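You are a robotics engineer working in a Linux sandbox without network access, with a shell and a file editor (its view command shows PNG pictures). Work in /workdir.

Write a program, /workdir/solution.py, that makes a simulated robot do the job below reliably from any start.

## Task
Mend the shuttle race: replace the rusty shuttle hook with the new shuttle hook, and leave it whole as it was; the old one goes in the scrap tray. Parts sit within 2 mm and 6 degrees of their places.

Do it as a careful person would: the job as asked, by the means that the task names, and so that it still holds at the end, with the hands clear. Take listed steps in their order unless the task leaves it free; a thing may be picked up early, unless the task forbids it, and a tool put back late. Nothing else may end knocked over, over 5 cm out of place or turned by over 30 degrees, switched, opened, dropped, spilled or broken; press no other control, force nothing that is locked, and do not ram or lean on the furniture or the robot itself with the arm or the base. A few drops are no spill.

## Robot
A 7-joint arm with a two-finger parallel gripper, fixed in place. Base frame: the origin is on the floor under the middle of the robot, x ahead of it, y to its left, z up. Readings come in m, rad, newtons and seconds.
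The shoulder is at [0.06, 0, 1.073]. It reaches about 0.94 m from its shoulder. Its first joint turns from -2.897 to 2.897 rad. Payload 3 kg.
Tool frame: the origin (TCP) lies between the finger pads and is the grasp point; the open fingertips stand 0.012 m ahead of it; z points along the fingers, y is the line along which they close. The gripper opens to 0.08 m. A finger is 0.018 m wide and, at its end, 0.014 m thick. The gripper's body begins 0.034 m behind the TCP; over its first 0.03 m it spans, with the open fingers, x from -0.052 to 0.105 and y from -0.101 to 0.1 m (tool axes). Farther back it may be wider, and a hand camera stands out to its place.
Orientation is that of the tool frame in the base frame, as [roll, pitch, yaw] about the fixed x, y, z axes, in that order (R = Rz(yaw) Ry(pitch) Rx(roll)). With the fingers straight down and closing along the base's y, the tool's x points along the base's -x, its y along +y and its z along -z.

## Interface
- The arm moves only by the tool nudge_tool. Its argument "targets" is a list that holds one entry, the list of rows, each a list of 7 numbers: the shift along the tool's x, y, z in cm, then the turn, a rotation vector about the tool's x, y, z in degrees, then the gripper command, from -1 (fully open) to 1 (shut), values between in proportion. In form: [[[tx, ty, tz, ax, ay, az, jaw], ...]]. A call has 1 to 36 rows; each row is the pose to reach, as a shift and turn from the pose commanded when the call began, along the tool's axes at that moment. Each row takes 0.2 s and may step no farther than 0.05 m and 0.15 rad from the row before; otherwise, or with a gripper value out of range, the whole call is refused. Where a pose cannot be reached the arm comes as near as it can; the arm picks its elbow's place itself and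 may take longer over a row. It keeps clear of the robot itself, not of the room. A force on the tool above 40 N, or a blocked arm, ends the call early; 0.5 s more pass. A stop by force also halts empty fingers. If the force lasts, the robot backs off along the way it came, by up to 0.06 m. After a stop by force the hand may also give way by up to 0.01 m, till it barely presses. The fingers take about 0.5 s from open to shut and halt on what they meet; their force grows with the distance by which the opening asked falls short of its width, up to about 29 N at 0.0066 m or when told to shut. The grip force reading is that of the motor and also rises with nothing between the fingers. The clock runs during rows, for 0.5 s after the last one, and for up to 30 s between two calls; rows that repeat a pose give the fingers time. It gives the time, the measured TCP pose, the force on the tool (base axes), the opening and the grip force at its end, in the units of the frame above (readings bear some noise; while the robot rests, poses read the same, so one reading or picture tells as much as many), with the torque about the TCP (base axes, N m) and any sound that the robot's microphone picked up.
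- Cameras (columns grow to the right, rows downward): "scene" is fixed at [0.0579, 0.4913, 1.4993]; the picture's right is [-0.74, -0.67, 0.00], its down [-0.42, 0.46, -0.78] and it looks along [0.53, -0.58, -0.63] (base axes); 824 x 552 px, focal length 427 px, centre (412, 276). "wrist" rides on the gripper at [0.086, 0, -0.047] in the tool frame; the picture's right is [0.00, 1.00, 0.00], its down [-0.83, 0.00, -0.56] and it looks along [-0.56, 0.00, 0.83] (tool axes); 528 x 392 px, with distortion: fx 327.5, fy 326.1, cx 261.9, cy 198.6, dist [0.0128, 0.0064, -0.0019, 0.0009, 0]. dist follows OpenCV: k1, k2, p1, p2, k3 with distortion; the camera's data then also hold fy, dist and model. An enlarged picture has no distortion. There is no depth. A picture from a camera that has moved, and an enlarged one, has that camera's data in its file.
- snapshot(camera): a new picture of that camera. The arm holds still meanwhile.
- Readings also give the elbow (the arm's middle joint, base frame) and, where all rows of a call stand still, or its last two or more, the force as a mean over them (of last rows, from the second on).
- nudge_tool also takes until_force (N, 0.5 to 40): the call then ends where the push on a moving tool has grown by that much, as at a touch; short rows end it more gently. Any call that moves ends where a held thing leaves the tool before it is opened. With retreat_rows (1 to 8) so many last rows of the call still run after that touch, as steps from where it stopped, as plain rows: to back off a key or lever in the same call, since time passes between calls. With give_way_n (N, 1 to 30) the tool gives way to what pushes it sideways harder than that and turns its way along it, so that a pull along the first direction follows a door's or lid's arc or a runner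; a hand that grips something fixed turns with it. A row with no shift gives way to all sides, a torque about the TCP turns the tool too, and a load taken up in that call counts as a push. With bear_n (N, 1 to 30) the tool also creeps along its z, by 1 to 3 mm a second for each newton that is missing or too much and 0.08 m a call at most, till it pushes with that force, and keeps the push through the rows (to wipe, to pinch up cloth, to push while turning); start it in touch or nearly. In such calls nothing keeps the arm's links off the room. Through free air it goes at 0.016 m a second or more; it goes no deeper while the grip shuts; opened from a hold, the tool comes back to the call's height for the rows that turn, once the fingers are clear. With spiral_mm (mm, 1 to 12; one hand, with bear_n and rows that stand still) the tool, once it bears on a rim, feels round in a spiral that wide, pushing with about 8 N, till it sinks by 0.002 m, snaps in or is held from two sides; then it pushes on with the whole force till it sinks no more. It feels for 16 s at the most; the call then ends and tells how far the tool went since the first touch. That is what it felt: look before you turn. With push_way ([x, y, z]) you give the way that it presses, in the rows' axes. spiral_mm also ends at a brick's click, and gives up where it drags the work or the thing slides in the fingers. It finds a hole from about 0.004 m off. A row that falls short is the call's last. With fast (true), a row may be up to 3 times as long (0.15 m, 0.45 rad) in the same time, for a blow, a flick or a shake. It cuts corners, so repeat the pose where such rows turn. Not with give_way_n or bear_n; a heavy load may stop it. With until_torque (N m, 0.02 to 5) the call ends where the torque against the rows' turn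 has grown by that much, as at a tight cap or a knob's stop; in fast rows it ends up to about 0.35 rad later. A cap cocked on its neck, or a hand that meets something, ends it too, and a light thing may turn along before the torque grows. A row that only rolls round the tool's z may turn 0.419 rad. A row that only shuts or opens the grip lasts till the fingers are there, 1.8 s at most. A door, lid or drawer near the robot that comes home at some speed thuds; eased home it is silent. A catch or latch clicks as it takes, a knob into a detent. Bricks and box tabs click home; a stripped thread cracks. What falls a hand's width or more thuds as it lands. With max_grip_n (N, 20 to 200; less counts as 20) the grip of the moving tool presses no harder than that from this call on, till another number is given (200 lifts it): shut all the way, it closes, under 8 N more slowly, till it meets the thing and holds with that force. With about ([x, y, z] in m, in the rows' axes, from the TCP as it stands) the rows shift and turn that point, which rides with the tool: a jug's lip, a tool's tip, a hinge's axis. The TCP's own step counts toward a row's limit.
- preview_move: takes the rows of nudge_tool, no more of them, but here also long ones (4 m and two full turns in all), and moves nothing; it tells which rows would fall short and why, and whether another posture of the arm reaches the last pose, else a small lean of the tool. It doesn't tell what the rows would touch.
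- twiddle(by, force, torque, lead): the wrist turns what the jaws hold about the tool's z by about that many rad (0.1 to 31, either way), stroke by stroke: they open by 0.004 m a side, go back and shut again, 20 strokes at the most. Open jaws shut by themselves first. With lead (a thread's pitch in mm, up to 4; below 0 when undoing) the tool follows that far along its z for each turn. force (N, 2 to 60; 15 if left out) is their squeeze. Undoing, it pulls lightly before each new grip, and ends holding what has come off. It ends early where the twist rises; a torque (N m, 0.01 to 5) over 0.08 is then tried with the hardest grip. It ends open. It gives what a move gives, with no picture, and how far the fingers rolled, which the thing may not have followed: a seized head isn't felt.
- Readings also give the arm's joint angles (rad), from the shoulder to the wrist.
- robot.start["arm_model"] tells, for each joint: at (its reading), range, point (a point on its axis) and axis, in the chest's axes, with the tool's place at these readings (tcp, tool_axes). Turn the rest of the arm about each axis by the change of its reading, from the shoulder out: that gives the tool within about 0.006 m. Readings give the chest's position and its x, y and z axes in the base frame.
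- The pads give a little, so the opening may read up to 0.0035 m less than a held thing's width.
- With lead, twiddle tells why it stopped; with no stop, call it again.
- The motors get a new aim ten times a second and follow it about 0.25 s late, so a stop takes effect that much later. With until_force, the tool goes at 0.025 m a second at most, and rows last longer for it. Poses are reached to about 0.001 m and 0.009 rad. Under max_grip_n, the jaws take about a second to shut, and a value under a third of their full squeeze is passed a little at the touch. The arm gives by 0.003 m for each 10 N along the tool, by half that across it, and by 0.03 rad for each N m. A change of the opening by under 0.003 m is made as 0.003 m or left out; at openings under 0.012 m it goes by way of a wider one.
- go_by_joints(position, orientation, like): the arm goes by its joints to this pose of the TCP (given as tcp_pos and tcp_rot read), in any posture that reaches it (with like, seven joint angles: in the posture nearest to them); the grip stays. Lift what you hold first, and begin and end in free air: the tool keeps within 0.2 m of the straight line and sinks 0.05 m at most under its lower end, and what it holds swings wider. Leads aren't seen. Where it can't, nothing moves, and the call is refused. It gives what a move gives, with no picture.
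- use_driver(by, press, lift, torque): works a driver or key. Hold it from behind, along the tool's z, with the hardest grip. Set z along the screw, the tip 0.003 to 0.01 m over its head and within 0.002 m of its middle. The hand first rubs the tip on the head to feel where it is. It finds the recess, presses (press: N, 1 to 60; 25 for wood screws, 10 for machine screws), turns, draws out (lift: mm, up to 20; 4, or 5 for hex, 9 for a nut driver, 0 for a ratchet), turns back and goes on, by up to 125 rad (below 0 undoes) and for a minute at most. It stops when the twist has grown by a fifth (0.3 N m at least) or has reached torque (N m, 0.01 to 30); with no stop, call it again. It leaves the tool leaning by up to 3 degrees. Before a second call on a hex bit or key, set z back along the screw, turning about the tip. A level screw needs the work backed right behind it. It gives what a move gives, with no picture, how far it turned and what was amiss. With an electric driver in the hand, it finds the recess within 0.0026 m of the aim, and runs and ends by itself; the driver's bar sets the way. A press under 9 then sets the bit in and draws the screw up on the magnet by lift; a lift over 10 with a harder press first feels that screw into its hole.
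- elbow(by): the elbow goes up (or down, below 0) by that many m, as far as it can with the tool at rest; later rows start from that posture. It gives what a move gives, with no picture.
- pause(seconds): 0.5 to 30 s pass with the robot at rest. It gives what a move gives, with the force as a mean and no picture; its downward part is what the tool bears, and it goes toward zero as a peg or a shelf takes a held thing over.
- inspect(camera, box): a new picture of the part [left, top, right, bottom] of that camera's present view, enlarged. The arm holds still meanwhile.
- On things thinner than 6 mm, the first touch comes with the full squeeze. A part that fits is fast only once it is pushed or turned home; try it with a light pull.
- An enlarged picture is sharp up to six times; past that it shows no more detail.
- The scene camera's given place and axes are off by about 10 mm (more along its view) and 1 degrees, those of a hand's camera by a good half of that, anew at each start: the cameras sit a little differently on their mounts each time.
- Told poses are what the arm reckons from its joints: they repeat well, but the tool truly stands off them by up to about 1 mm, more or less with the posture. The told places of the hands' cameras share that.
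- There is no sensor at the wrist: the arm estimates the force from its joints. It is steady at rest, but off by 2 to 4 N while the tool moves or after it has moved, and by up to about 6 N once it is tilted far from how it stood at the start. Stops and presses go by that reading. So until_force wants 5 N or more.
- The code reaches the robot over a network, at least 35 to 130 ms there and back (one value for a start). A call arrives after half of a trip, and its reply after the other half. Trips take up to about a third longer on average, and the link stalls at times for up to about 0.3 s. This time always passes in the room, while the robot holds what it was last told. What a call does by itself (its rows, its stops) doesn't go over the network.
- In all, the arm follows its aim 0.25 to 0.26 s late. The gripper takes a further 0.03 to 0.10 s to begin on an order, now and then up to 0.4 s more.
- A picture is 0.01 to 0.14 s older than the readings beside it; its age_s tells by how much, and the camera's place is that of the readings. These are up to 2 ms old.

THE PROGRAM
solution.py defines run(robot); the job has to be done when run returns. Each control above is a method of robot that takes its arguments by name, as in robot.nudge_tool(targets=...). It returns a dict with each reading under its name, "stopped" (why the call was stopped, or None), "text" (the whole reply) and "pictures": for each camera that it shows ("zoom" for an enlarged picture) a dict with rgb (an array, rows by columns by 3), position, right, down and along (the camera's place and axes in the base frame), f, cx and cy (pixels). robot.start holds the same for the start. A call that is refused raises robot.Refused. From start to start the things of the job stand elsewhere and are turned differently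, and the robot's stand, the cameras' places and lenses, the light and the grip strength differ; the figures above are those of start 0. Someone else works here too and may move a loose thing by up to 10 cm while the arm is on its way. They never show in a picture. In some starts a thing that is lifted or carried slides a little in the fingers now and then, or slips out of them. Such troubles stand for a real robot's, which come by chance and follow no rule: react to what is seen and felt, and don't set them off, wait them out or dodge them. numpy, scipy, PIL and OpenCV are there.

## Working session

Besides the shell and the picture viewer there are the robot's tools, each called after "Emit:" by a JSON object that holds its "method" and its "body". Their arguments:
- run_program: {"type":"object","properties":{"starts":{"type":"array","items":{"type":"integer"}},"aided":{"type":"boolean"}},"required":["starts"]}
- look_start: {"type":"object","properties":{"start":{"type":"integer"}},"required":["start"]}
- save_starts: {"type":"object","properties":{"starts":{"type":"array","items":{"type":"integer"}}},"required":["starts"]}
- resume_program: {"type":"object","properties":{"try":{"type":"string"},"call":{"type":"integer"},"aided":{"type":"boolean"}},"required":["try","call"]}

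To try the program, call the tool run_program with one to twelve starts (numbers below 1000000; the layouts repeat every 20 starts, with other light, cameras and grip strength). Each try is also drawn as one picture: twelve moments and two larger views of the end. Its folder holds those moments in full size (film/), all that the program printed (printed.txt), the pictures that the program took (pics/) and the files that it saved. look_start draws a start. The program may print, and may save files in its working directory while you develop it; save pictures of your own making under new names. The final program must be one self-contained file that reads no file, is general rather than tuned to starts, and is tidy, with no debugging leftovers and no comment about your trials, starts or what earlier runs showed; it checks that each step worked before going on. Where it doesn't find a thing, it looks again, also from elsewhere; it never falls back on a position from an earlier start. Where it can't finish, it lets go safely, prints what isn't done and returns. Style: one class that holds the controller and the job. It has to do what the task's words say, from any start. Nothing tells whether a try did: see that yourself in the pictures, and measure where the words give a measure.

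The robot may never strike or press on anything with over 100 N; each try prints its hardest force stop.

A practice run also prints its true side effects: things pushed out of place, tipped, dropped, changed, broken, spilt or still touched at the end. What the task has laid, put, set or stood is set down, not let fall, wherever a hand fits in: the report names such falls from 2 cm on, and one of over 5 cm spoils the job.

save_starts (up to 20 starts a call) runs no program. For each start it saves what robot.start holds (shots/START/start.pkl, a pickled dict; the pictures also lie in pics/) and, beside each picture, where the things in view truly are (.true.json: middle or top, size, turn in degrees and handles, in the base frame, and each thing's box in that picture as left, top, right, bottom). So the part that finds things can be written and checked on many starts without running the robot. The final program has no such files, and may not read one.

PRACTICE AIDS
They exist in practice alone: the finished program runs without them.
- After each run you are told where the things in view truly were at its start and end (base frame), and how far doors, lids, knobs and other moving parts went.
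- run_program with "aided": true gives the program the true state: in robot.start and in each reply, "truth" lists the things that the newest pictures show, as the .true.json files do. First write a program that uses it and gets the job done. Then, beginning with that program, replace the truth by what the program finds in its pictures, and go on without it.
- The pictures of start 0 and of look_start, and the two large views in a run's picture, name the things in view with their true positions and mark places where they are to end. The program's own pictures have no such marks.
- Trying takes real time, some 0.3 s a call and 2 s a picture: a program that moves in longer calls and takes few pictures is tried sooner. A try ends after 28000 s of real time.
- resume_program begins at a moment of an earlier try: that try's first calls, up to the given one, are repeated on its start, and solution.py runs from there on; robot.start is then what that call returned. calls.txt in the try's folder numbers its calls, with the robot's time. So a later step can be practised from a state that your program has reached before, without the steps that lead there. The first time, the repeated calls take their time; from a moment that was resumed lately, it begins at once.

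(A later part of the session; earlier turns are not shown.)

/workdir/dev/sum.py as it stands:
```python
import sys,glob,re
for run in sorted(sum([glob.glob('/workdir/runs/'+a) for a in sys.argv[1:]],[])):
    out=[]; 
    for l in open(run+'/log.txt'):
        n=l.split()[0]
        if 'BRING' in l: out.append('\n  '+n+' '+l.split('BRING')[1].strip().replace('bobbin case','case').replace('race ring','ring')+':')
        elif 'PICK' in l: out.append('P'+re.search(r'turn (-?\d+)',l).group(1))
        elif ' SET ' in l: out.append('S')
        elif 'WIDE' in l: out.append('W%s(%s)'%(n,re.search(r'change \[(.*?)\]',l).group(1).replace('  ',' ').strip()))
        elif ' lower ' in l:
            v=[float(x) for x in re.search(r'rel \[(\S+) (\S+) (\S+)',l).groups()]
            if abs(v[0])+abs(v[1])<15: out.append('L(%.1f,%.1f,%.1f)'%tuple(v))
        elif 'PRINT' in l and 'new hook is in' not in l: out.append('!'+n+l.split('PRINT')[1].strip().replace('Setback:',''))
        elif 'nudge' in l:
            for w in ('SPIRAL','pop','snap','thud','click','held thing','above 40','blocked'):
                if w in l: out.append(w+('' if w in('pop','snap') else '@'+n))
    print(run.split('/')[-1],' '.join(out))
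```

Emit:
{"method": "run_program", "body": {"starts": [408,409,410,411,412,413,414,415], "aided": true}}

```text
start 408: the program ran to its end; ended at 1071 s after 478 calls; force stops 0; side effects: none; picture: runs/086_start408/film.png
truly, at the start (base frame, m): race block middle [0.595, 0.455, 0.804], turned 41.0 degrees; new shuttle hook middle [0.53, 0.348, 0.784], turned 120.0 degrees; race ring middle [0.595, 0.455, 0.816], turned 41.0 degrees; bobbin case middle [0.587, 0.464, 0.823], turned 41.0 degrees; rusty shuttle hook middle [0.592, 0.458, 0.82], turned 41.0 degrees; race scrap top [0.464, 0.265, 0.781], turned 39.0 degrees; lid middle [0.208, 0.52, 0.844], turned -135.0 degrees; thread spool middle [0.293, 0.44, 0.809], turned -54.0 degrees; small jar middle [0.208, 0.52, 0.811], turned -135.0 degrees; thread spool middle [0.327, 0.474, 0.809], turned 144.0 degrees; thread spool middle [0.361, 0.44, 0.809], turned -133.0 degrees; thread spool middle [0.361, 0.508, 0.809], turned -172.0 degrees; thread spool middle [0.394, 0.474, 0.809], turned 179.0 degrees; spool rack middle [0.361, 0.474, 0.798], turned -135.0 degrees; button middle [0.278, 0.552, 0.777], turned -132.0 degrees; button middle [0.253, 0.579, 0.777], turned -85.0 degrees
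truly, at the end (base frame, m): race block middle [0.595, 0.455, 0.804], turned 41.0 degrees; new shuttle hook middle [0.592, 0.458, 0.82], turned 42.0 degrees; race ring middle [0.595, 0.455, 0.816], turned 52.0 degrees; bobbin case middle [0.587, 0.464, 0.823], turned 40.0 degrees; rusty shuttle hook middle [0.459, 0.269, 0.788], turned 41.0 degrees; race scrap top [0.464, 0.265, 0.781], turned 39.0 degrees; scrap tray middle [0.464, 0.265, 0.787], turned 39.0 degrees; thread spool middle [0.361, 0.44, 0.809], turned -133.0 degrees; thread spool middle [0.394, 0.474, 0.809], turned 179.0 degrees; thread spool middle [0.293, 0.44, 0.809], turned -54.0 degrees; thread spool middle [0.327, 0.474, 0.809], turned 144.0 degrees; thread spool middle [0.428, 0.508, 0.809], turned -27.0 degrees; thread spool middle [0.361, 0.508, 0.809], turned -172.0 degrees; spool rack middle [0.361, 0.474, 0.798], turned -135.0 degrees; thread spool middle [0.394, 0.542, 0.809], turned 90.0 degrees; lid middle [0.208, 0.52, 0.844], turned -135.0 degrees
The new hook is in, the race is whole again and the rusty hook lies in the scrap tray.

start 409: the program ran to its end; ended at 474 s after 316 calls; force stops 0; side effects: none; picture: runs/086_start409/film.png
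truly, at the start (base frame, m): race block middle [0.18, 0.781, 0.804], turned 111.0 degrees; new shuttle hook middle [0.213, 0.649, 0.784], turned 177.0 degrees; race ring middle [0.18, 0.781, 0.816], turned 111.0 degrees; bobbin case middle [0.168, 0.776, 0.823], turned 111.0 degrees; rusty shuttle hook middle [0.176, 0.779, 0.82], turned 111.0 degrees; race scrap top [0.11, 0.583, 0.781], turned 90.0 degrees; lid middle [-0.17, 0.565, 0.844], turned -90.0 degrees; small jar middle [-0.17, 0.565, 0.811], turned -90.0 degrees; thread spool middle [-0.054, 0.568, 0.809], turned -9.0 degrees; thread spool middle [-0.054, 0.616, 0.809], turned -171.0 degrees; thread spool middle [-0.006, 0.616, 0.809], turned -88.0 degrees; thread spool middle [-0.054, 0.664, 0.809], turned -127.0 degrees; button middle [-0.144, 0.637, 0.777], turned -87.0 degrees; thread spool middle [-0.006, 0.664, 0.809], turned -136.0 degrees; button middle [-0.18, 0.638, 0.777], turned -40.0 degrees; spool rack middle [-0.03, 0.64, 0.798], turned -90.0 degrees
truly, at the end (base frame, m): race block middle [0.18, 0.781, 0.804], turned 111.0 degrees; new shuttle hook middle [0.176, 0.779, 0.82], turned 113.0 degrees; race ring middle [0.18, 0.781, 0.816], turned 131.0 degrees; bobbin case middle [0.168, 0.776, 0.823], turned 111.0 degrees; rusty shuttle hook middle [0.107, 0.578, 0.788], turned 141.0 degrees; race scrap top [0.11, 0.583, 0.781], turned 90.0 degrees; scrap tray middle [0.11, 0.583, 0.787], turned 90.0 degrees; thread spool middle [-0.006, 0.616, 0.809], turned -88.0 degrees; thread spool middle [-0.006, 0.664, 0.809], turned -136.0 degrees; thread spool middle [-0.054, 0.568, 0.809], turned -9.0 degrees; thread spool middle [-0.054, 0.616, 0.809], turned -171.0 degrees; thread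 spool middle [-0.006, 0.712, 0.809], turned 18.0 degrees; thread spool middle [-0.054, 0.664, 0.809], turned -127.0 degrees; spool rack middle [-0.03, 0.64, 0.798], turned -90.0 degrees; thread spool middle [-0.054, 0.712, 0.809], turned 135.0 degrees; lid middle [-0.17, 0.565, 0.844], turned -90.0 degrees
The new hook is in, the race is whole again and the rusty hook lies in the scrap tray.

start 410: the program ran to its end; ended at 611 s after 344 calls; force stops 0; side effects: none; picture: runs/086_start410/film.png
truly, at the start (base frame, m): race block middle [0.118, 0.777, 0.804], turned 128.0 degrees; new shuttle hook middle [0.16, 0.593, 0.784], turned -98.0 degrees; race ring middle [0.118, 0.777, 0.816], turned 128.0 degrees; bobbin case middle [0.108, 0.769, 0.823], turned 128.0 degrees; race scrap top [0.06, 0.583, 0.781], turned 90.0 degrees; scrap tray middle [0.06, 0.583, 0.787], turned 90.0 degrees; thread spool middle [-0.056, 0.616, 0.809], turned -88.0 degrees; thread spool middle [-0.104, 0.568, 0.809], turned -9.0 degrees; thread spool middle [-0.056, 0.664, 0.809], turned -136.0 degrees; thread spool middle [-0.104, 0.616, 0.809], turned -171.0 degrees
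truly, at the end (base frame, m): race block middle [0.118, 0.776, 0.804], turned 128.0 degrees; new shuttle hook middle [0.115, 0.773, 0.82], turned 129.0 degrees; race ring middle [0.118, 0.776, 0.816], turned 127.0 degrees; bobbin case middle [0.108, 0.769, 0.823], turned 127.0 degrees; rusty shuttle hook middle [0.056, 0.578, 0.788], turned 134.0 degrees; race scrap top [0.06, 0.583, 0.781], turned 90.0 degrees; scrap tray middle [0.06, 0.583, 0.787], turned 90.0 degrees; thread spool middle [-0.056, 0.616, 0.809], turned -88.0 degrees; thread spool middle [-0.056, 0.664, 0.809], turned -136.0 degrees; thread spool middle [-0.104, 0.568, 0.809], turned -9.0 degrees; thread spool middle [-0.104, 0.616, 0.809], turned -171.0 degrees; thread spool middle [-0.056, 0.712, 0.809], turned 18.0 degrees; thread spool middle [-0.104, 0.664, 0.809], turned -127.0 degrees; spool rack middle [-0.08, 0.64, 0.798], turned -90.0 degrees; thread spool middle [-0.104, 0.712, 0.809], turned 135.0 degrees; lid middle [-0.22, 0.565, 0.844], turned -90.0 degrees
The new hook is in, the race is whole again and the rusty hook lies in the scrap tray.

start 411: the program ran to its end; ended at 909 s after 452 calls; force stops 0; side effects: none; picture: runs/086_start411/film.png
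truly, at the start (base frame, m): race block middle [0.118, 0.701, 0.804], turned 93.0 degrees; new shuttle hook middle [0.253, 0.655, 0.784], turned -87.0 degrees; race ring middle [0.118, 0.701, 0.816], turned 93.0 degrees; bobbin case middle [0.106, 0.7, 0.823], turned 93.0 degrees; rusty shuttle hook middle [0.114, 0.7, 0.82], turned 93.0 degrees; race scrap top [0.151, 0.547, 0.781], turned -30.0 degrees; thread spool middle [-0.054, 0.518, 0.809], turned -9.0 degrees; lid middle [-0.17, 0.515, 0.844], turned -90.0 degrees; thread spool middle [-0.006, 0.566, 0.809], turned -88.0 degrees; thread spool middle [-0.054, 0.566, 0.809], turned -171.0 degrees; thread spool middle [-0.006, 0.614, 0.809], turned -136.0 degrees; thread spool middle [-0.054, 0.614, 0.809], turned -127.0 degrees; small jar middle [-0.17, 0.515, 0.811], turned -90.0 degrees; spool rack middle [-0.03, 0.59, 0.798], turned -90.0 degrees; thread spool middle [-0.006, 0.662, 0.809], turned 18.0 degrees; scrap tray middle [0.151, 0.547, 0.787], turned -30.0 degrees
truly, at the end (base frame, m): race block middle [0.118, 0.701, 0.804], turned 93.0 degrees; new shuttle hook middle [0.114, 0.7, 0.82], turned 95.0 degrees; green bobbin middle [0.095, 0.627, 0.783], turned 93.0 degrees; race ring middle [0.118, 0.701, 0.816], turned 84.0 degrees; bobbin case middle [0.184, 0.754, 0.785], turned 94.0 degrees; rusty shuttle hook middle [0.148, 0.544, 0.788], turned 155.0 degrees; race scrap top [0.151, 0.547, 0.781], turned -30.0 degrees; scrap tray middle [0.151, 0.547, 0.787], turned -30.0 degrees; thread spool middle [-0.006, 0.566, 0.809], turned -88.0 degrees; thread spool middle [-0.006, 0.614, 0.809], turned -136.0 degrees; thread spool middle [-0.006, 0.662, 0.809], turned 18.0 degrees; thread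 spool middle [-0.054, 0.518, 0.809], turned -9.0 degrees; thread spool middle [-0.054, 0.566, 0.809], turned -171.0 degrees; thread spool middle [-0.054, 0.614, 0.809], turned -127.0 degrees; spool rack middle [-0.03, 0.59, 0.798], turned -90.0 degrees; thread spool middle [-0.054, 0.662, 0.809], turned 135.0 degrees
Stopped: the fingers met something over the bobbin. Not done: bobbin to the race, bobbin case to the race

start 412: the program ran to its end; ended at 683 s after 363 calls; force stops 0; side effects: none; picture: runs/086_start412/film.png
truly, at the start (base frame, m): race block middle [0.199, 0.78, 0.804], turned 82.0 degrees; new shuttle hook middle [0.212, 0.616, 0.784], turned 93.0 degrees; race ring middle [0.199, 0.78, 0.816], turned 82.0 degrees; bobbin case middle [0.187, 0.782, 0.823], turned 82.0 degrees; rusty shuttle hook middle [0.195, 0.78, 0.82], turned 82.0 degrees; race scrap top [0.09, 0.653, 0.781], turned -80.0 degrees; thread spool middle [-0.054, 0.568, 0.809], turned -9.0 degrees; thread spool middle [-0.006, 0.616, 0.809], turned -88.0 degrees; lid middle [-0.17, 0.565, 0.844], turned -90.0 degrees; thread spool middle [-0.054, 0.616, 0.809], turned -171.0 degrees; thread spool middle [-0.006, 0.664, 0.809], turned -136.0 degrees; small jar middle [-0.17, 0.565, 0.811], turned -90.0 degrees; thread spool middle [-0.054, 0.664, 0.809], turned -127.0 degrees; spool rack middle [-0.03, 0.64, 0.798], turned -90.0 degrees; scrap tray middle [0.09, 0.653, 0.787], turned -80.0 degrees; thread spool middle [-0.006, 0.712, 0.809], turned 18.0 degrees
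truly, at the end (base frame, m): race block middle [0.199, 0.78, 0.804], turned 82.0 degrees; new shuttle hook middle [0.195, 0.78, 0.82], turned 81.0 degrees; race ring middle [0.199, 0.78, 0.816], turned 86.0 degrees; bobbin case middle [0.187, 0.781, 0.823], turned 83.0 degrees; rusty shuttle hook middle [0.086, 0.654, 0.788], turned 82.0 degrees; race scrap top [0.09, 0.653, 0.781], turned -79.0 degrees; thread spool middle [-0.006, 0.616, 0.809], turned -88.0 degrees; scrap tray middle [0.09, 0.653, 0.787], turned -79.0 degrees; thread spool middle [-0.006, 0.664, 0.809], turned -136.0 degrees; thread spool middle [-0.054, 0.568, 0.809], turned -9.0 degrees; thread spool middle [-0.006, 0.712, 0.809], turned 18.0 degrees; thread spool middle [-0.054, 0.616, 0.809], turned -171.0 degrees; thread spool middle [-0.054, 0.664, 0.809], turned -127.0 degrees; spool rack middle [-0.03, 0.64, 0.798], turned -90.0 degrees; thread spool middle [-0.054, 0.712, 0.809], turned 135.0 degrees; lid middle [-0.17, 0.565, 0.844], turned -90.0 degrees
The new hook is in, the race is whole again and the rusty hook lies in the scrap tray.

start 413: the program ran to its end; ended at 707 s after 471 calls; force stops 0; side effects: none; picture: runs/086_start413/film.png
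truly, at the start (base frame, m): race block middle [0.16, 0.791, 0.804], turned 117.0 degrees; new shuttle hook middle [0.214, 0.6, 0.784], turned 69.0 degrees; race ring middle [0.16, 0.791, 0.816], turned 117.0 degrees; bobbin case middle [0.149, 0.785, 0.823], turned 117.0 degrees; rusty shuttle hook middle [0.156, 0.789, 0.82], turned 117.0 degrees; race scrap top [0.121, 0.613, 0.781], turned 75.0 degrees; scrap tray middle [0.121, 0.613, 0.787], turned 75.0 degrees; spool rack middle [-0.03, 0.64, 0.798], turned -90.0 degrees; thread spool middle [-0.006, 0.712, 0.809], turned 18.0 degrees; thread spool middle [-0.054, 0.712, 0.809], turned 135.0 degrees; lid middle [-0.17, 0.565, 0.844], turned -90.0 degrees
truly, at the end (base frame, m): race block middle [0.16, 0.791, 0.804], turned 117.0 degrees; new shuttle hook middle [0.156, 0.789, 0.82], turned 118.0 degrees; race ring middle [0.16, 0.791, 0.816], turned 81.0 degrees; bobbin case middle [0.148, 0.786, 0.823], turned 115.0 degrees; rusty shuttle hook middle [0.117, 0.61, 0.788], turned 116.0 degrees; race scrap top [0.121, 0.613, 0.781], turned 75.0 degrees; scrap tray middle [0.121, 0.613, 0.787], turned 75.0 degrees; thread spool middle [-0.006, 0.616, 0.809], turned -88.0 degrees; thread spool middle [-0.006, 0.664, 0.809], turned -136.0 degrees; thread spool middle [-0.054, 0.568, 0.809], turned -9.0 degrees; thread spool middle [-0.054, 0.616, 0.809], turned -171.0 degrees; thread spool middle [-0.006, 0.712, 0.809], turned 18.0 degrees; thread spool middle [-0.054, 0.664, 0.809], turned -127.0 degrees; spool rack middle [-0.03, 0.64, 0.798], turned -90.0 degrees; thread spool middle [-0.054, 0.712, 0.809], turned 135.0 degrees; lid middle [-0.17, 0.565, 0.844], turned -90.0 degrees
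The new hook is in, the race is whole again and the rusty hook lies in the scrap tray.

start 414: the program ran to its end; ended at 873 s after 289 calls; force stops 0; side effects: none; picture: runs/086_start414/film.png
truly, at the start (base frame, m): race block middle [0.132, 0.75, 0.804], turned 76.0 degrees; new shuttle hook middle [0.176, 0.637, 0.784], turned 123.0 degrees; race ring middle [0.132, 0.75, 0.816], turned 76.0 degrees; bobbin case middle [0.12, 0.753, 0.823], turned 76.0 degrees; rusty shuttle hook middle [0.128, 0.751, 0.82], turned 76.0 degrees; race scrap top [0.044, 0.604, 0.781], turned -4.0 degrees; lid middle [-0.22, 0.515, 0.844], turned -90.0 degrees; small jar middle [-0.22, 0.515, 0.811], turned -90.0 degrees; thread spool middle [-0.104, 0.518, 0.809], turned -9.0 degrees; thread spool middle [-0.104, 0.566, 0.809], turned -171.0 degrees; thread spool middle [-0.056, 0.566, 0.809], turned -88.0 degrees; button middle [-0.194, 0.587, 0.777], turned -87.0 degrees; thread spool middle [-0.104, 0.614, 0.809], turned -127.0 degrees; button middle [-0.23, 0.588, 0.777], turned -40.0 degrees; spool rack middle [-0.08, 0.59, 0.798], turned -90.0 degrees; thread spool middle [-0.056, 0.614, 0.809], turned -136.0 degrees
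truly, at the end (base frame, m): race block middle [0.132, 0.75, 0.804], turned 76.0 degrees; new shuttle hook middle [0.176, 0.637, 0.784], turned 123.0 degrees; green bobbin middle [0.097, 0.738, 0.811], turned 123.0 degrees; race ring middle [0.132, 0.75, 0.816], turned 76.0 degrees; bobbin case middle [0.049, 0.746, 0.785], turned 76.0 degrees; rusty shuttle hook middle [0.127, 0.751, 0.82], turned 76.0 degrees; race scrap top [0.044, 0.604, 0.781], turned -4.0 degrees; scrap tray middle [0.044, 0.604, 0.787], turned -4.0 degrees; thread spool middle [-0.056, 0.566, 0.809], turned -88.0 degrees; thread spool middle [-0.056, 0.614, 0.809], turned -136.0 degrees; thread spool middle [-0.104, 0.518, 0.809], turned -9.0 degrees; thread spool middle [-0.104, 0.566, 0.809], turned -171.0 degrees; thread spool middle [-0.056, 0.662, 0.809], turned 18.0 degrees; thread spool middle [-0.104, 0.614, 0.809], turned -127.0 degrees; spool rack middle [-0.08, 0.59, 0.798], turned -90.0 degrees; thread spool middle [-0.104, 0.662, 0.809], turned 135.0 degrees
Stopped: the upturned bobbin is not where it was. Not done: bobbin to the mat, race ring to the mat, rusty hook to the tray, new hook to the race, race ring to the race, bobbin to the race, bobbin case to the race

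start 415: the program ran to its end; ended at 449 s after 281 calls; force stops 0; side effects: none; picture: runs/086_start415/film.png
truly, at the start (base frame, m): race block middle [0.843, -0.1, 0.804], turned -2.0 degrees; new shuttle hook middle [0.718, -0.108, 0.784], turned -41.0 degrees; race ring middle [0.843, -0.1, 0.816], turned -2.0 degrees; bobbin case middle [0.843, -0.087, 0.823], turned -2.0 degrees; race scrap top [0.683, -0.01, 0.781], turned 0.0 degrees; thread spool middle [0.668, 0.154, 0.809], turned -99.0 degrees
truly, at the end (base frame, m): race block middle [0.843, -0.1, 0.804], turned -2.0 degrees; new shuttle hook middle [0.843, -0.095, 0.82], turned -1.0 degrees; race ring middle [0.843, -0.1, 0.816], turned -1.0 degrees; bobbin case middle [0.843, -0.087, 0.823], turned -2.0 degrees; rusty shuttle hook middle [0.68, -0.004, 0.788], turned -2.0 degrees; race scrap top [0.683, -0.01, 0.781], turned 0.0 degrees; scrap tray middle [0.683, -0.01, 0.787], turned 0.0 degrees; thread spool middle [0.716, 0.106, 0.809], turned -178.0 degrees; thread spool middle [0.764, 0.106, 0.809], turned 134.0 degrees; thread spool middle [0.668, 0.154, 0.809], turned -99.0 degrees; thread spool middle [0.716, 0.154, 0.809], turned 99.0 degrees; thread spool middle [0.812, 0.106, 0.809], turned -72.0 degrees; thread spool middle [0.764, 0.154, 0.809], turned 143.0 degrees; spool rack middle [0.74, 0.13, 0.798], turned 180.0 degrees; thread spool middle [0.812, 0.154, 0.809], turned 45.0 degrees; lid middle [0.665, 0.27, 0.844], turned -180.0 degrees
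The new hook is in, the race is whole again and the rusty hook lies in the scrap tray.
```

```bash
cd /workdir; for r in 408 409 410 411 412 413 414 415; do echo == $r; grep 'DROP' runs/086_start$r/log.txt | cut -c1-150; grep -c Setback runs/086_start$r/log.txt; done; python3 dev/sum.py 086_start411 086_start414 | cut -c1-600
```

```text
== 408
 78 109.4 PRINT DROP race ring 0.02 rel [-4.8 1.3 62.5 y-0.1 t0.2] TRUE [591.0 453.0 808.0 y42.0 t12]
140 203.4 PRINT DROP new hook 0.48 rel [-58.7 -18.6 61.1 y39.8 t0.3] TRUE [546.4 415.4 773.0 y125.0 t70]
261 692.3 PRINT DROP race ring 0.82 rel [-39.0 7.6 61.8 y-0.1 t0.2] TRUE [541.0 416.0 777.0 y43.0 t37]
326 797.4 PRINT DROP bobbin 0.40 rel [-44.3 37.2 61.3 y-0.2 t0.3] TRUE [537.0 453.0 801.0 y42.0 t0]
13
== 409
 37  51.3 PRINT DROP bobbin case 0.89 rel [-22.7 71.7 62.2 y0.1 t0.2] TRUE [121.5 733.4 777.0 y111.0 t0]
 58  90.5 PRINT DROP bobbin 0.18 rel [3.0 17.5 61.8 y-5.5 t0.1] TRUE [162.0 777.0 821.0 y106.0 t0]
 99 146.0 PRINT DROP race ring 0.07 rel [-14.0 4.4 61.3 y-0.0 t0.1] TRUE [184.0 764.0 802.0 y114.0 t21]
143 212.0 PRINT DROP rusty hook 0.20 rel [-31.2 26.9 61.4 y0.3 t0.1] TRUE [162.6 742.1 801.0 y120.0 t0]
222 335.2 PRINT DROP race ring 0.84 rel [-34.1 5.6 61.9 y0.3 t0.0] TRUE [201.0 721.0 776.0 y114.0 t42]
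6
== 410
 56  73.3 PRINT DROP bobbin 0.80 rel [29.4 57.8 62.2 y12.2 t0.3] TRUE [54.0 764.0 777.0 y140.0 t0]
117 170.7 PRINT DROP new hook 0.86 rel [-21.9 12.0 61.9 y-30.6 t0.1] TRUE [122.1 751.9 818.0 y103.0 t0]
189 280.9 PRINT DROP bobbin 0.64 rel [10.6 21.7 61.0 y4.5 t0.1] TRUE [96.0 771.0 821.0 y132.0 t0]
245 371.0 PRINT DROP bobbin case 0.96 rel [-1.8 2.9 61.5 y-0.1 t0.2] TRUE [114.7 773.6 803.0 y128.0 t32]
6
== 411
 37  53.0 PRINT DROP bobbin case 0.89 rel [49.5 -81.1 62.7 y0.1 t0.1] TRUE [196.3 754.9 777.0 y94.0 t0]
 62 112.0 PRINT DROP bobbin 0.56 rel [-71.6 26.8 61.8 y0.1 t0.1] TRUE [96.0 627.0 777.0 y92.0 t0]
 82 143.0 PRINT DROP race ring 0.86 rel [-102.8 -91.0 62.5 y38.8 t0.2] TRUE [215.0 603.0 777.0 y132.0 t0]
104 176.2 PRINT DROP rusty hook 0.42 rel [-66.8 -9.2 61.7 y-0.4 t0.0] TRUE [122.9 632.1 770.0 y137.0 t50]
217 491.8 PRINT DROP race ring 0.42 rel [-59.2 -51.8 62.0 y22.3 t0.5] TRUE [175.0 643.0 772.0 y113.0 t27]
24
== 412
 55  75.3 PRINT DROP bobbin 0.91 rel [-64.8 -58.2 61.7 y-0.0 t0.1] TRUE [248.0 707.0 777.0 y82.0 t0]
113 157.2 PRINT DROP new hook 0.56 rel [-70.2 -17.3 61.2 y4.7 t0.2] TRUE [190.6 710.3 771.0 y141.0 t43]
188 375.4 PRINT DROP race ring 0.96 rel [-7.4 1.3 61.8 y-0.2 t0.0] TRUE [197.0 765.0 805.0 y83.0 t19]
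253 473.1 PRINT DROP bobbin 0.25 rel [-49.2 -43.8 61.6 y-0.1 t0.1] TRUE [243.0 724.0 777.0 y82.0 t90]
323 585.6 PRINT DROP bobbin case 0.80 rel [-6.8 15.4 61.2 y0.3 t0.3] TRUE [182.2 775.3 814.0 y82.0 t15]
6
== 413
 38  60.5 PRINT DROP bobbin case 0.48 rel [-37.2 28.7 61.7 y0.1 t0.2] TRUE [151.0 745.6 801.0 y117.0 t0]
 79 124.8 PRINT DROP bobbin 0.14 rel [-9.6 -7.9 62.1 y-6.4 t0.1] TRUE [171.0 786.0 818.0 y109.0 t10]
121 187.4 PRINT DROP race ring 0.56 rel [-65.0 9.8 60.6 y8.5 t0.3] TRUE [183.0 730.0 776.0 y115.0 t40]
216 331.9 PRINT DROP race ring 0.55 rel [-61.3 -0.7 62.2 y-6.7 t0.2] TRUE [190.0 735.0 769.0 y70.0 t42]
298 451.2 PRINT DROP bobbin 0.84 rel [-13.8 -4.6 62.0 y0.1 t0.1] TRUE [169.0 782.0 817.0 y117.0 t14]
437 643.7 PRINT DROP bobbin case 0.13 rel [-50.4 67.0 61.2 y0.5 t0.2] TRUE [123.0 715.6 777.0 y117.0 t0]
6
== 414
 43  63.2 PRINT DROP bobbin case 0.92 rel [-23.7 67.0 60.4 y-0.2 t0.6] TRUE [60.9 743.0 777.0 y76.0 t0]
 65 120.9 PRINT DROP bobbin 0.24 rel [-18.6 20.2 61.0 y3.8 t0.2] TRUE [97.0 738.0 801.0 y123.0 t90]
17
== 415
 36  47.7 PRINT DROP bobbin case 0.26 rel [-7.9 19.7 61.9 y-0.2 t0.1] TRUE [833.4 -81.3 813.0 y-3.0 t17]
 81 161.5 PRINT DROP bobbin 0.50 rel [-37.2 -27.4 61.1 y-7.6 t0.4] TRUE [804.0 -126.0 801.0 y-9.0 t0]
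155 258.3 PRINT DROP new hook 0.74 rel [-34.4 -4.2 62.0 y-10.8 t0.5] TRUE [773.5 -98.2 776.0 y-7.0 t45]
3
086_start411 
  23 case mat: P-12 pop !37DROP bobbin case 0.89 rel [49.5 -81.1 62.7 y0.1 t0.1] TRUE [196.3 754.9 777.0 y94.0 t0] !37 dropped. 
  46 bobbin mat: P-18 !62DROP bobbin 0.56 rel [-71.6 26.8 61.8 y0.1 t0.1] TRUE [96.0 627.0 777.0 y92.0 t0] !62 dropped. 
  69 ring mat: P-30 pop !82DROP race ring 0.86 rel [-102.8 -91.0 62.5 y38.8 t0.2] TRUE [215.0 603.0 777.0 y132.0 t0] !82 dropped. 
  89 rusty hook tray: P-0 !104DROP rusty hook 0.42 rel [-66.8 -9.2 61.7 y-0.4 t0.0] TRUE [122.9 632.1 770.0 y137.0 t50] !104 dropped. !120 the upturned rusty hook is not where it was. P-124 held thing@138 !138 the rusty hook slipped out of the fingers. P-150 W156(-0.19 0.04 -0.14) S 
  164 new hook race: P-0 !170 the fingers missed the new hook. P-20 L(0.2,-0.3,0.1) 
  202 ring race: P30 !217DROP race ring 0.42 rel [-59.2 -51.8 62.0 y22.3 t0.5] TRUE [175.0 643.0 772.0 y113.0 t27] !217 dropped. P-68 S P10 L(0.2,0.1,1.4) snap 
  271 bobbin race: P-18 !275 the fingers met something over the bobbin. P18 !288 the fingers met something over the bobbin. P54 !299 the fingers met something over the bobbin. P-126 !311 the fingers met something over the bobbin. P54 !322 the fingers met something over the bobbin. P-18 !335 the fingers met something over the bobbin. P-54 !346 the fingers met something over the bobbin. P-126 !356 the fingers met something over the bobbin. P18 !367 the fingers met something over the bobbin. P54 !379 the fingers met something over the bobbin. P-126 !393 the fingers met something over the bobbin. 
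086_start414 
  27 case mat: P-12 pop !43DROP bobbin case 0.92 rel [-23.7 67.0 60.4 y-0.2 t0.6] TRUE [60.9 743.0 777.0 y76.0 t0] !43 dropped. 
  50 bobbin mat: P-18 !65DROP bobbin 0.24 rel [-18.6 20.2 61.0 y3.8 t0.2] TRUE [97.0 738.0 801.0 y123.0 t90] !65 dropped. P-18 !78 the fingers met something over the bobbin. !94 the bobbin is not where it was. !107 the upturned bobbin is not where it was. !124 the upturned bobbin is not where it was. !139 the bobbin is not where it was. !152 the upturned bobbin is not where it was. !165 the upturned bobbin is not where it was. !178 the upturned bobbin is not where it was. !193 the upturned bobbin is not where it was. !208 the upturned bobbin is not where it was. !223 the upturned bobbin is not
```

```bash
cd /workdir; cat dev/mont.py; awk '$1>=271 && $1<=290' runs/086_start411/log.txt | grep -v ' spot .* m 0.00' | cut -c1-200 | head -36; grep 'PICK bobbin' runs/086_start411/log.txt | cut -c1-120;  awk '$1>=65 && $1<=110' runs/086_start414/log.txt | grep -v 'nudge\| m 0.00' | cut -c1-170 | head -70
```

```text
import sys,glob,cv2,numpy as np
run,a,b=sys.argv[1],int(sys.argv[2]),int(sys.argv[3])
fs=sorted(glob.glob('/workdir/runs/'+run+'/pics/*zoom.png'))[a:b]
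ims=[]
for f in fs:
    im=cv2.resize(cv2.imread(f),(396,294)); cv2.putText(im,f.split('/')[-1][:3],(5,20),0,0.7,(0,255,255),2); ims.append(im)
while len(ims)%4: ims.append(0*ims[0])
cv2.imwrite('/workdir/dev/m.png',np.vstack([np.hstack(ims[i:i+4]) for i in range(0,len(ims),4)]))
271 575.7    nudge 6 [ -0.15  -0.05 -30.     0.     0.     0.     0.05]  -> [117.8 697.7 845.8] F [-3.1, 2.1, -0.8] w 37.7  
271 575.7 BRING bobbin race
272 576.6    nudge 1 [-0.01  0.05 -5.64  0.    0.   -0.    0.05]  -> [118.6 697.8 851.6] F [-2.2, 0.1, -1.3] w 37.7  
273 577.8    nudge 3 [  9.81  74.57  -9.94   0.49   0.16 -11.66   0.05]  -> [ 93.9 627.  862.4] F [-2.9, 1.7, -0.8] w 37.7  
274 577.8   look [93.3 626.1 862.1 y-15.0 t0.4]
274 577.8  spot 274 bobbin 20 [94.1 625.9 777.3 y93.4 t0.0] m 0.83  TRUE [95.0 627.0 777.0 y93.0 t0]
274 577.8 PICK bobbin [94.1 625.9 796.3 y-14.6 t0.0] turn -18 room -4.3 reach 125.5
275 580.9    nudge 4 [ 0.49  0.16 49.8  -0.14 -0.4  -0.32  0.1 ] feel -> [ 93.5 626.7 813.5] F [-1.4, 0.3, 1.7] w 34.8 stopped in row 4: the force on the tool changed by as much as was aske 
275 580.9 PRINT Setback: the fingers met something over the bobbin.
275 580.9 RECOVER bobbin
276 582.5    nudge 5 [ -0.1    0.18 -48.83   0.     0.     0.     0.1 ]  -> [ 94.7 626.7 862. ] F [-0.9, 0.1, -0.2] w 34.8  
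277 583.8    nudge 2 [ 0.  0.  0.  0.  0.  0. -1.]  -> [ 94.5 626.7 862.2] F [-2.5, -0.4, -0.3] w 79.8  
278 587.4    nudge 15 [  14.12  109.78 -226.64    0.25   -0.06   85.61   -1.  ]  -> [  81.4  516.8 1089.1] F [-2.8, 2.3, -1.8] w 79.8  
279 587.4   look [80.7 515.6 1089.2 y-100.1 t0.3]
279 587.4  spot 279 block 240 [116.0 698.6 777.1 y93.5 t0.0] m 0.75 rel [-1.1 1.5 -0.1 y0.2 t0.0] TRUE [118.0 701.0 777.0 y93.0 t0]
280 590.0    nudge 6 [-151.23  -10.26    0.9    -0.1     0.31    0.05   -1.  ]  -> [ 119.3  664.2 1088.2] F [-1.9, 0.9, -1.3] w 79.8  
281 590.0   look [118.5 663.4 1088.1 y-100.4 t0.2]
281 590.0  spot 281 block 240 [117.0 700.1 777.2 y93.3 t0.0] m 0.73 rel [0.3 0.5 -0.0 y-0.0 t0.0] TRUE [118.0 701.0 777.0 y93.0 t0]
281 590.0  spot 279 tray 240 [147.9 543.3 777.2 y-30.3 t0.0] m 0.72  TRUE [151.0 547.0 777.0 y-30.0 t0]
281 590.0  spot 279 bobbin 240 [92.1 624.8 777.1 y93.4 t0.0] m 0.90  TRUE [95.0 627.0 777.0 y93.0 t0]
281 590.0  spot 279 bobbin 40 [147.4 542.7 781.1 y93.4 t0.0] m 0.36  TRUE [95.0 627.0 777.0 y93.0 t0]
281 590.0  spot 279 bobbin 55 [116.2 657.3 801.1 y93.4 t0.0] m 0.55  TRUE [95.0 627.0 777.0 y93.0 t0]
281 590.0  spot 279 bobbin 10 [116.3 699.3 815.1 y93.4 t0.0] m 0.51 rel [0.7 -0.3 38.0 y-0.1 t0.0] TRUE [95.0 627.0 777.0 y93.0 t0]
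281 590.0  spot 279 bobbin 15 [118.8 684.9 828.1 y93.4 t0.0] m 0.56 rel [-13.9 -1.9 51.0 y-0.1 t0.0] TRUE [95.0 627.0 777.0 y93.0 t0]
281 590.0  spot 281 bobbin 240 [93.0 626.0 777.1 y93.4 t0.0] m 0.83  TRUE [95.0 627.0 777.0 y93.0 t0]
281 590.0  spot 281 bobbin 40 [136.3 583.1 781.1 y93.4 t0.0] m 0.80  TRUE [95.0 627.0 777.0 y93.0 t0]
281 590.0  spot 281 bobbin 55 [120.1 660.5 801.1 y93.4 t0.0] m 0.50  TRUE [95.0 627.0 777.0 y93.0 t0]
281 590.0  spot 281 bobbin 10 [116.6 697.7 815.1 y93.4 t0.0] m 0.43 rel [-1.0 -0.5 38.0 y-0.1 t0.0] TRUE [95.0 627.0 777.0 y93.0 t0]
281 590.0  spot 281 bobbin 15 [116.6 689.3 828.1 y93.4 t0.0] m 0.48 rel [-9.3 0.0 51.0 y-0.1 t0.0] TRUE [95.0 627.0 777.0 y93.0 t0]
282 597.5    nudge 24 [  37.24   16.52  201.02    0.27    0.01 -140.25   -1.  ]  -> [ 94.7 629.8 887.6] F [-3.9, 1.0, 2.4] w 79.8  
283 598.7    nudge 3 [ -4.2    1.87  25.42  -0.06   0.17 -17.25  -1.  ]  -> [ 93.4 625.7 862.2] F [-0.2, 1.4, 0.6] w 79.8  
284 598.7   look [93.1 624.8 862.0 y57.5 t0.2]
284 598.7  spot 284 bobbin 20 [94.7 627.3 777.3 y93.4 t0.0] m 0.83  TRUE [95.0 627.0 777.0 y93.0 t0]
285 600.9    nudge 7 [ 2.92  0.01 -0.14 -0.18  0.11 36.17 -1.  ]  -> [ 94.  627.7 862.3] F [-0.2, 0.6, 0.0] w 79.8  
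286 600.9   look [93.7 627.0 862.4 y21.1 t0.0]
286 600.9  spot 286 bobbin 20 [94.3 626.8 777.4 y93.4 t0.0] m 0.84  TRUE [95.0 627.0 777.0 y93.0 t0]
 25  34.7 PICK bobbin case [117.5 699.9 833.7 y-8.1 t0.0] turn -12 room 15.0 reach 104.3
 51  98.2 PICK bobbin [117.8 699.3 833.9 y-14.7 t0.0] turn -18 room 15.0 reach 105.0
274 577.8 PICK bobbin [94.1 625.9 796.3 y-14.6 t0.0] turn -18 room -4.3 reach 125.5
286 600.9 PICK bobbin [94.3 626.8 796.4 y21.4 t0.0] turn 18 room -5.3 reach 89.5
297 623.7 PICK bobbin [93.8 627.2 796.4 y57.4 t0.0] turn 54 room -3.3 reach 53.5
308 644.0 PICK bobbin [93.4 625.8 796.3 y-122.6 t0.0] turn -126 room -3.6 reach 84.4
320 665.1 PICK bobbin [94.3 627.3 796.3 y57.4 t0.0] turn 54 room -2.9 reach 53.5
333 690.6 PICK bobbin [94.5 626.3 796.5 y-14.6 t0.0] turn -18 room -3.3 reach 125.5
343 708.6 PICK bobbin [94.4 625.7 796.3 y-50.6 t0.0] turn -54 room -4.8 reach 156.5
354 725.2 PICK bobbin [93.3 626.1 796.4 y-122.6 t0.0] turn -126 room -3.9 reach 84.4
364 743.6 PICK bobbin [94.4 627.1 796.2 y21.4 t0.0] turn 18 room -5.1 reach 89.5
376 767.4 PICK bobbin [93.9 627.3 796.3 y57.4 t0.0] turn 54 room -3.5 reach 53.5
390 791.4 PICK bobbin [93.3 626.2 796.5 y-122.6 t0.0] turn -126 room -3.1 reach 84.4
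401 808.5 PICK bobbin [92.9 626.6 796.3 y-158.6 t0.0] turn -162 room -5.1 reach 48.4
412 827.0 PICK bobbin [93.3 627.0 796.3 y165.4 t0.0] turn 162 room -5.1 reach 12.4
424 849.9 PICK bobbin [93.7 627.6 796.3 y57.4 t0.0] turn 54 room -2.5 reach 53.6
435 872.1 PICK bobbin [93.9 626.2 796.3 y-14.6 t0.0] turn -18 room -3.7 reach 125.5
448 897.7 PICK bobbin [93.4 627.5 796.3 y21.4 t0.0] turn 18 room -5.1 reach 89.6
 65 120.9   look [107.5 735.5 857.5 y-28.8 t0.1]
 65 120.9 PRINT DROP bobbin 0.24 rel [-18.6 20.2 61.0 y3.8 t0.2] TRUE [97.0 738.0 801.0 y123.0 t90]
 65 120.9 PRINT Setback: dropped.
 65 120.9 RECOVER bobbin
 68 125.7   look [61.9 638.6 1088.5 y-95.6 t0.1]
 68 125.7  spot 68 block 240 [130.1 748.7 776.8 y76.2 t0.0] m 0.77 rel [-0.5 1.3 -0.5 y0.3 t0.1] TRUE [132.0 750.0 777.0 y76.0 t0]
 70 128.7   look [175.9 475.1 1088.9 y-95.6 t0.1]
 70 128.7  spot 70 block 240 [129.0 747.8 776.8 y75.9 t0.0] m 0.71 rel [-1.5 2.1 -0.5 y-0.0 t0.1] TRUE [132.0 750.0 777.0 y76.0 t0]
 70 128.7  spot 68 tray 240 [42.6 603.0 776.9 y-4.4 t0.0] m 0.93  TRUE [44.0 604.0 777.0 y-4.0 t0]
 70 128.7  spot 70 tray 240 [41.9 603.0 776.8 y-4.2 t0.0] m 0.82  TRUE [44.0 604.0 777.0 y-4.0 t0]
 70 128.7  spot 68 bobbin 240 [60.1 744.6 776.8 y79.7 t0.0] m 0.64  TRUE [97.0 738.0 801.0 y123.0 t90]
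 70 128.7  spot 68 bobbin 40 [77.7 628.8 780.8 y79.7 t0.0] m 0.40  TRUE [97.0 738.0 801.0 y123.0 t90]
 70 128.7  spot 68 bobbin 55 [118.7 710.5 800.8 y79.7 t0.0] m 0.50  TRUE [97.0 738.0 801.0 y123.0 t90]
 70 128.7  spot 68 bobbin 10 [122.2 748.4 814.8 y79.7 t0.0] m 0.46 rel [-2.2 7.6 38.0 y3.6 t0.0] TRUE [97.0 738.0 801.0 y123.0 t90]
 70 128.7  spot 68 bobbin 15 [125.1 735.1 827.8 y79.7 t0.0] m 0.44 rel [-14.4 1.6 51.0 y3.6 t0.0] TRUE [97.0 738.0 801.0 y123.0 t90]
 70 128.7  spot 70 bobbin 240 [179.1 630.4 776.8 y79.7 t0.0] m 0.56  TRUE [97.0 738.0 801.0 y123.0 t90]
 70 128.7  spot 70 bobbin 40 [10.4 632.3 780.8 y79.7 t0.0] m 0.50  TRUE [97.0 738.0 801.0 y123.0 t90]
 70 128.7  spot 70 bobbin 55 [123.8 702.9 800.8 y79.7 t0.0] m 0.56  TRUE [97.0 738.0 801.0 y123.0 t90]
 70 128.7  spot 70 bobbin 10 [137.2 740.3 814.8 y79.7 t0.0] m 0.54 rel [-6.4 -9.0 38.0 y3.6 t0.0] TRUE [97.0 738.0 801.0 y123.0 t90]
 70 128.7  spot 70 bobbin 15 [135.7 761.3 827.8 y79.7 t0.0] m 0.54 rel [13.6 -2.5 51.0 y3.6 t0.0] TRUE [97.0 738.0 801.0 y123.0 t90]
 72 134.2   look [59.9 743.9 860.5 y-64.3 t0.2]
 72 134.2  spot 72 bobbin 20 [61.2 742.0 776.8 y79.7 t0.0] m 0.22  TRUE [97.0 738.0 801.0 y123.0 t90]
 72 134.2  tipped 72 bobbin 20 [66.0 728.9 798.4 y79.8 t0.7] m 0.58 TRUE [97.0 738.0 801.0 y123.0 t90]
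 72 134.2  spot 72 upturned bobbin 20 [59.2 741.2 776.8 y73.3 t0.0] m 0.23  TRUE [97.0 738.0 801.0 y123.0 t90]
 74 139.2   look [66.7 729.6 862.9 y8.1 t1.1]
 74 139.2  spot 74 bobbin 20 [75.8 741.8 798.4 y79.8 t0.7] m 0.42  TRUE [97.0 738.0 801.0 y123.0 t90]
 74 139.2  tipped 74 bobbin 20 [70.1 742.1 791.6 y80.0 t0.4] m 0.54 TRUE [97.0 738.0 801.0 y123.0 t90]
 74 139.2  spot 74 upturned bobbin 20 [82.4 739.1 776.8 y-61.3 t0.0] m 0.48  TRUE [97.0 738.0 801.0 y123.0 t90]
 75 142.7 PICK bobbin [70.0 742.1 810.6 y-28.0 t0.4] turn -18 room 0.5 reach 62.5
 78 147.8 PRINT Setback: the fingers met something over the bobbin.
 78 147.8 RECOVER bobbin
 84 156.8   look [113.1 548.1 1088.9 y-95.4 t0.1]
 84 156.8  spot 84 block 240 [130.3 748.5 776.8 y75.5 t0.0] m 0.74 rel [-0.2 -0.3 0.0 y-0.7 t0.0] TRUE [132.0 750.0 777.0 y76.0 t0]
 86 158.7   look [138.7 504.6 1088.7 y-95.5 t0.2]
 86 158.7  spot 86 block 240 [129.3 748.3 776.8 y76.1 t0.0] m 0.72 rel [-0.5 0.7 0.0 y-0.0 t0.0] TRUE [132.0 750.0 777.0 y76.0 t0]
 86 158.7  spot 84 tray 240 [42.3 600.7 776.8 y-4.3 t0.0] m 0.65  TRUE [44.0 604.0 777.0 y-4.0 t0]
 86 158.7  spot 86 tray 240 [42.2 600.5 776.8 y-4.4 t0.0] m 0.58  TRUE [44.0 604.0 777.0 y-4.0 t0]
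 86 158.7  spot 84 bobbin 240 [121.5 725.8 776.8 y80.0 t0.0] m 0.58  TRUE [97.0 738.0 801.0 y123.0 t90]
 86 158.7  spot 84 bobbin 40 [77.2 629.7 780.8 y80.0 t0.0] m 0.38  TRUE [97.0 738.0 801.0 y123.0 t90]
 86 158.7  spot 84 bobbin 55 [120.9 707.5 800.8 y80.0 t0.0] m 0.51  TRUE [97.0 738.0 801.0 y123.0 t90]
 86 158.7  spot 84 bobbin 10 [121.7 743.6 814.8 y80.0 t0.0] m 0.47 rel [-6.9 7.1 38.0 y4.5 t0.0] TRUE [97.0 738.0 801.0 y123.0 t90]
 86 158.7  spot 84 bobbin 15 [134.8 731.9 827.8 y80.0 t0.0] m 0.49 rel [-14.8 -8.5 51.0 y4.5 t0.0] TRUE [97.0 738.0 801.0 y123.0 t90]
 86 158.7  spot 86 bobbin 240 [178.1 633.7 776.8 y80.0 t0.0] m 0.56  TRUE [97.0 738.0 801.0 y123.0 t90]
 86 158.7  spot 86 bobbin 40 [10.9 632.7 780.8 y80.0 t0.0] m 0.47  TRUE [97.0 738.0 801.0 y123.0 t90]
 86 158.7  spot 86 bobbin 55 [122.9 703.2 800.8 y80.0 t0.0] m 0.52  TRUE [97.0 738.0 801.0 y123.0 t90]
 86 158.7  spot 86 bobbin 10 [136.8 741.3 814.8 y80.0 t0.0] m 0.51 rel [-5.3 -8.1 38.0 y4.5 t0.0] TRUE [97.0 738.0 801.0 y123.0 t90]
 86 158.7  spot 86 bobbin 15 [135.4 730.5 827.8 y80.0 t0.0] m 0.51 rel [-16.1 -9.4 51.0 y4.5 t0.0] TRUE [97.0 738.0 801.0 y123.0 t90]
 88 161.8   look [78.4 511.1 1088.5 y-95.4 t0.1]
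 88 161.8  spot 88 bobbin 240 [120.9 720.8 776.8 y80.0 t0.0] m 0.56  TRUE [97.0 738.0 801.0 y123.0 t90]
 88 161.8  spot 88 bobbin 40 [76.5 629.8 780.8 y80.0 t0.0] m 0.42  TRUE [97.0 738.0 801.0 y123.0 t90]
 88 161.8  spot 88 bobbin 55 [93.2 734.9 800.8 y80.0 t0.0] m 0.73  TRUE [97.0 738.0 801.0 y123.0 t90]
 88 161.8  spot 88 bobbin 10 [120.0 742.6 814.8 y80.0 t0.0] m 0.47 rel [-8.3 8.5 38.0 y4.5 t0.0] TRUE [97.0 738.0 801.0 y123.0 t90]
 88 161.8  spot 88 bobbin 15 [129.3 746.5 827.8 y80.0 t0.0] m 0.53 rel [-2.1 0.4 51.0 y4.5 t0.0] TRUE [97.0 738.0 801.0 y123.0 t90]
 88 161.8  spot 88 upturned bobbin 240 [122.0 724.6 776.8 y168.5 t0.0] m 0.51  TRUE [97.0 738.0 801.0 y123.0 t90]
 88 161.8  spot 88 upturned bobbin 40 [76.1 573.6 780.8 y85.7 t0.0] m 0.42  TRUE [97.0 738.0 801.0 y123.0 t90]
 88 161.8  spot 88 upturned bobbin 55 [118.1 703.4 800.8 y168.5 t0.0] m 0.49  TRUE [97.0 738.0 801.0 y123.0 t90]
 88 161.8  spot 88 upturned bobbin 10 [127.8 745.8 814.8 y-0.5 t0.0] m 0.36 rel [-3.2 1.7 38.0 y-76.0 t0.0] TRUE [97.0 738.0 801.0 y123.0 t90]
 88 161.8  spot 88 upturned bobbin 15 [122.4 741.8 827.8 y-0.7 t0.0] m 0.48 rel [-8.4 6.0 51.0 y-76.2 t0.0] TRUE [97.0 738.0 801.0 y123.0 t90]
 90 175.3   look [72.0 740.5 895.3 y-0.9 t0.5]
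 90 175.3  tipped 90 bobbin 70 [77.6 741.3 804.3 y80.1 t0.2] m 0.60 TRUE [97.0 738.0 801.0 y123.0 t90]
 90 175.3  spot 90 upturned bobbin 70 [87.9 735.7 776.8 y-52.9 t0.0] m 0.64  TRUE [97.0 738.0 801.0 y123.0 t90]
 94 187.2   look [93.6 734.3 864.8 y43.8 t0.4]
 94 187.2  spot 94 bobbin 20 [78.0 750.9 800.7 y80.0 t0.0] m 0.39  TRUE [97.0 738.0 801.0 y123.0 t90]
 94 187.2  tipped 94 bobbin 20 [92.0 731.4 794.0 y79.2 t15.1] m 0.42 TRUE [97.0 738.0 801.0 y123.0 t90]
 94 187.2  spot 94 upturned bobbin 20 [84.1 723.0 776.8 y-53.1 t0.0] m 0.44  TRUE [97.0 738.0 801.0 y123.0 t90]
 94 187.2 PRINT Setback: the bobbin is not where it was.
 94 187.2 RECOVER bobbin
 97 195.7   look [117.8 597.5 1088.6 y-95.3 t0.2]
 97 195.7  spot 97 block 240 [130.2 748.3 776.8 y75.7 t0.0] m 0.76 rel [-0.2 0.0 0.0 y0.3 t0.0] TRUE [132.0 750.0 777.0 y76.0 t0]
 99 198.0   look [104.1 458.1 1090.0 y-95.3 t0.2]
```

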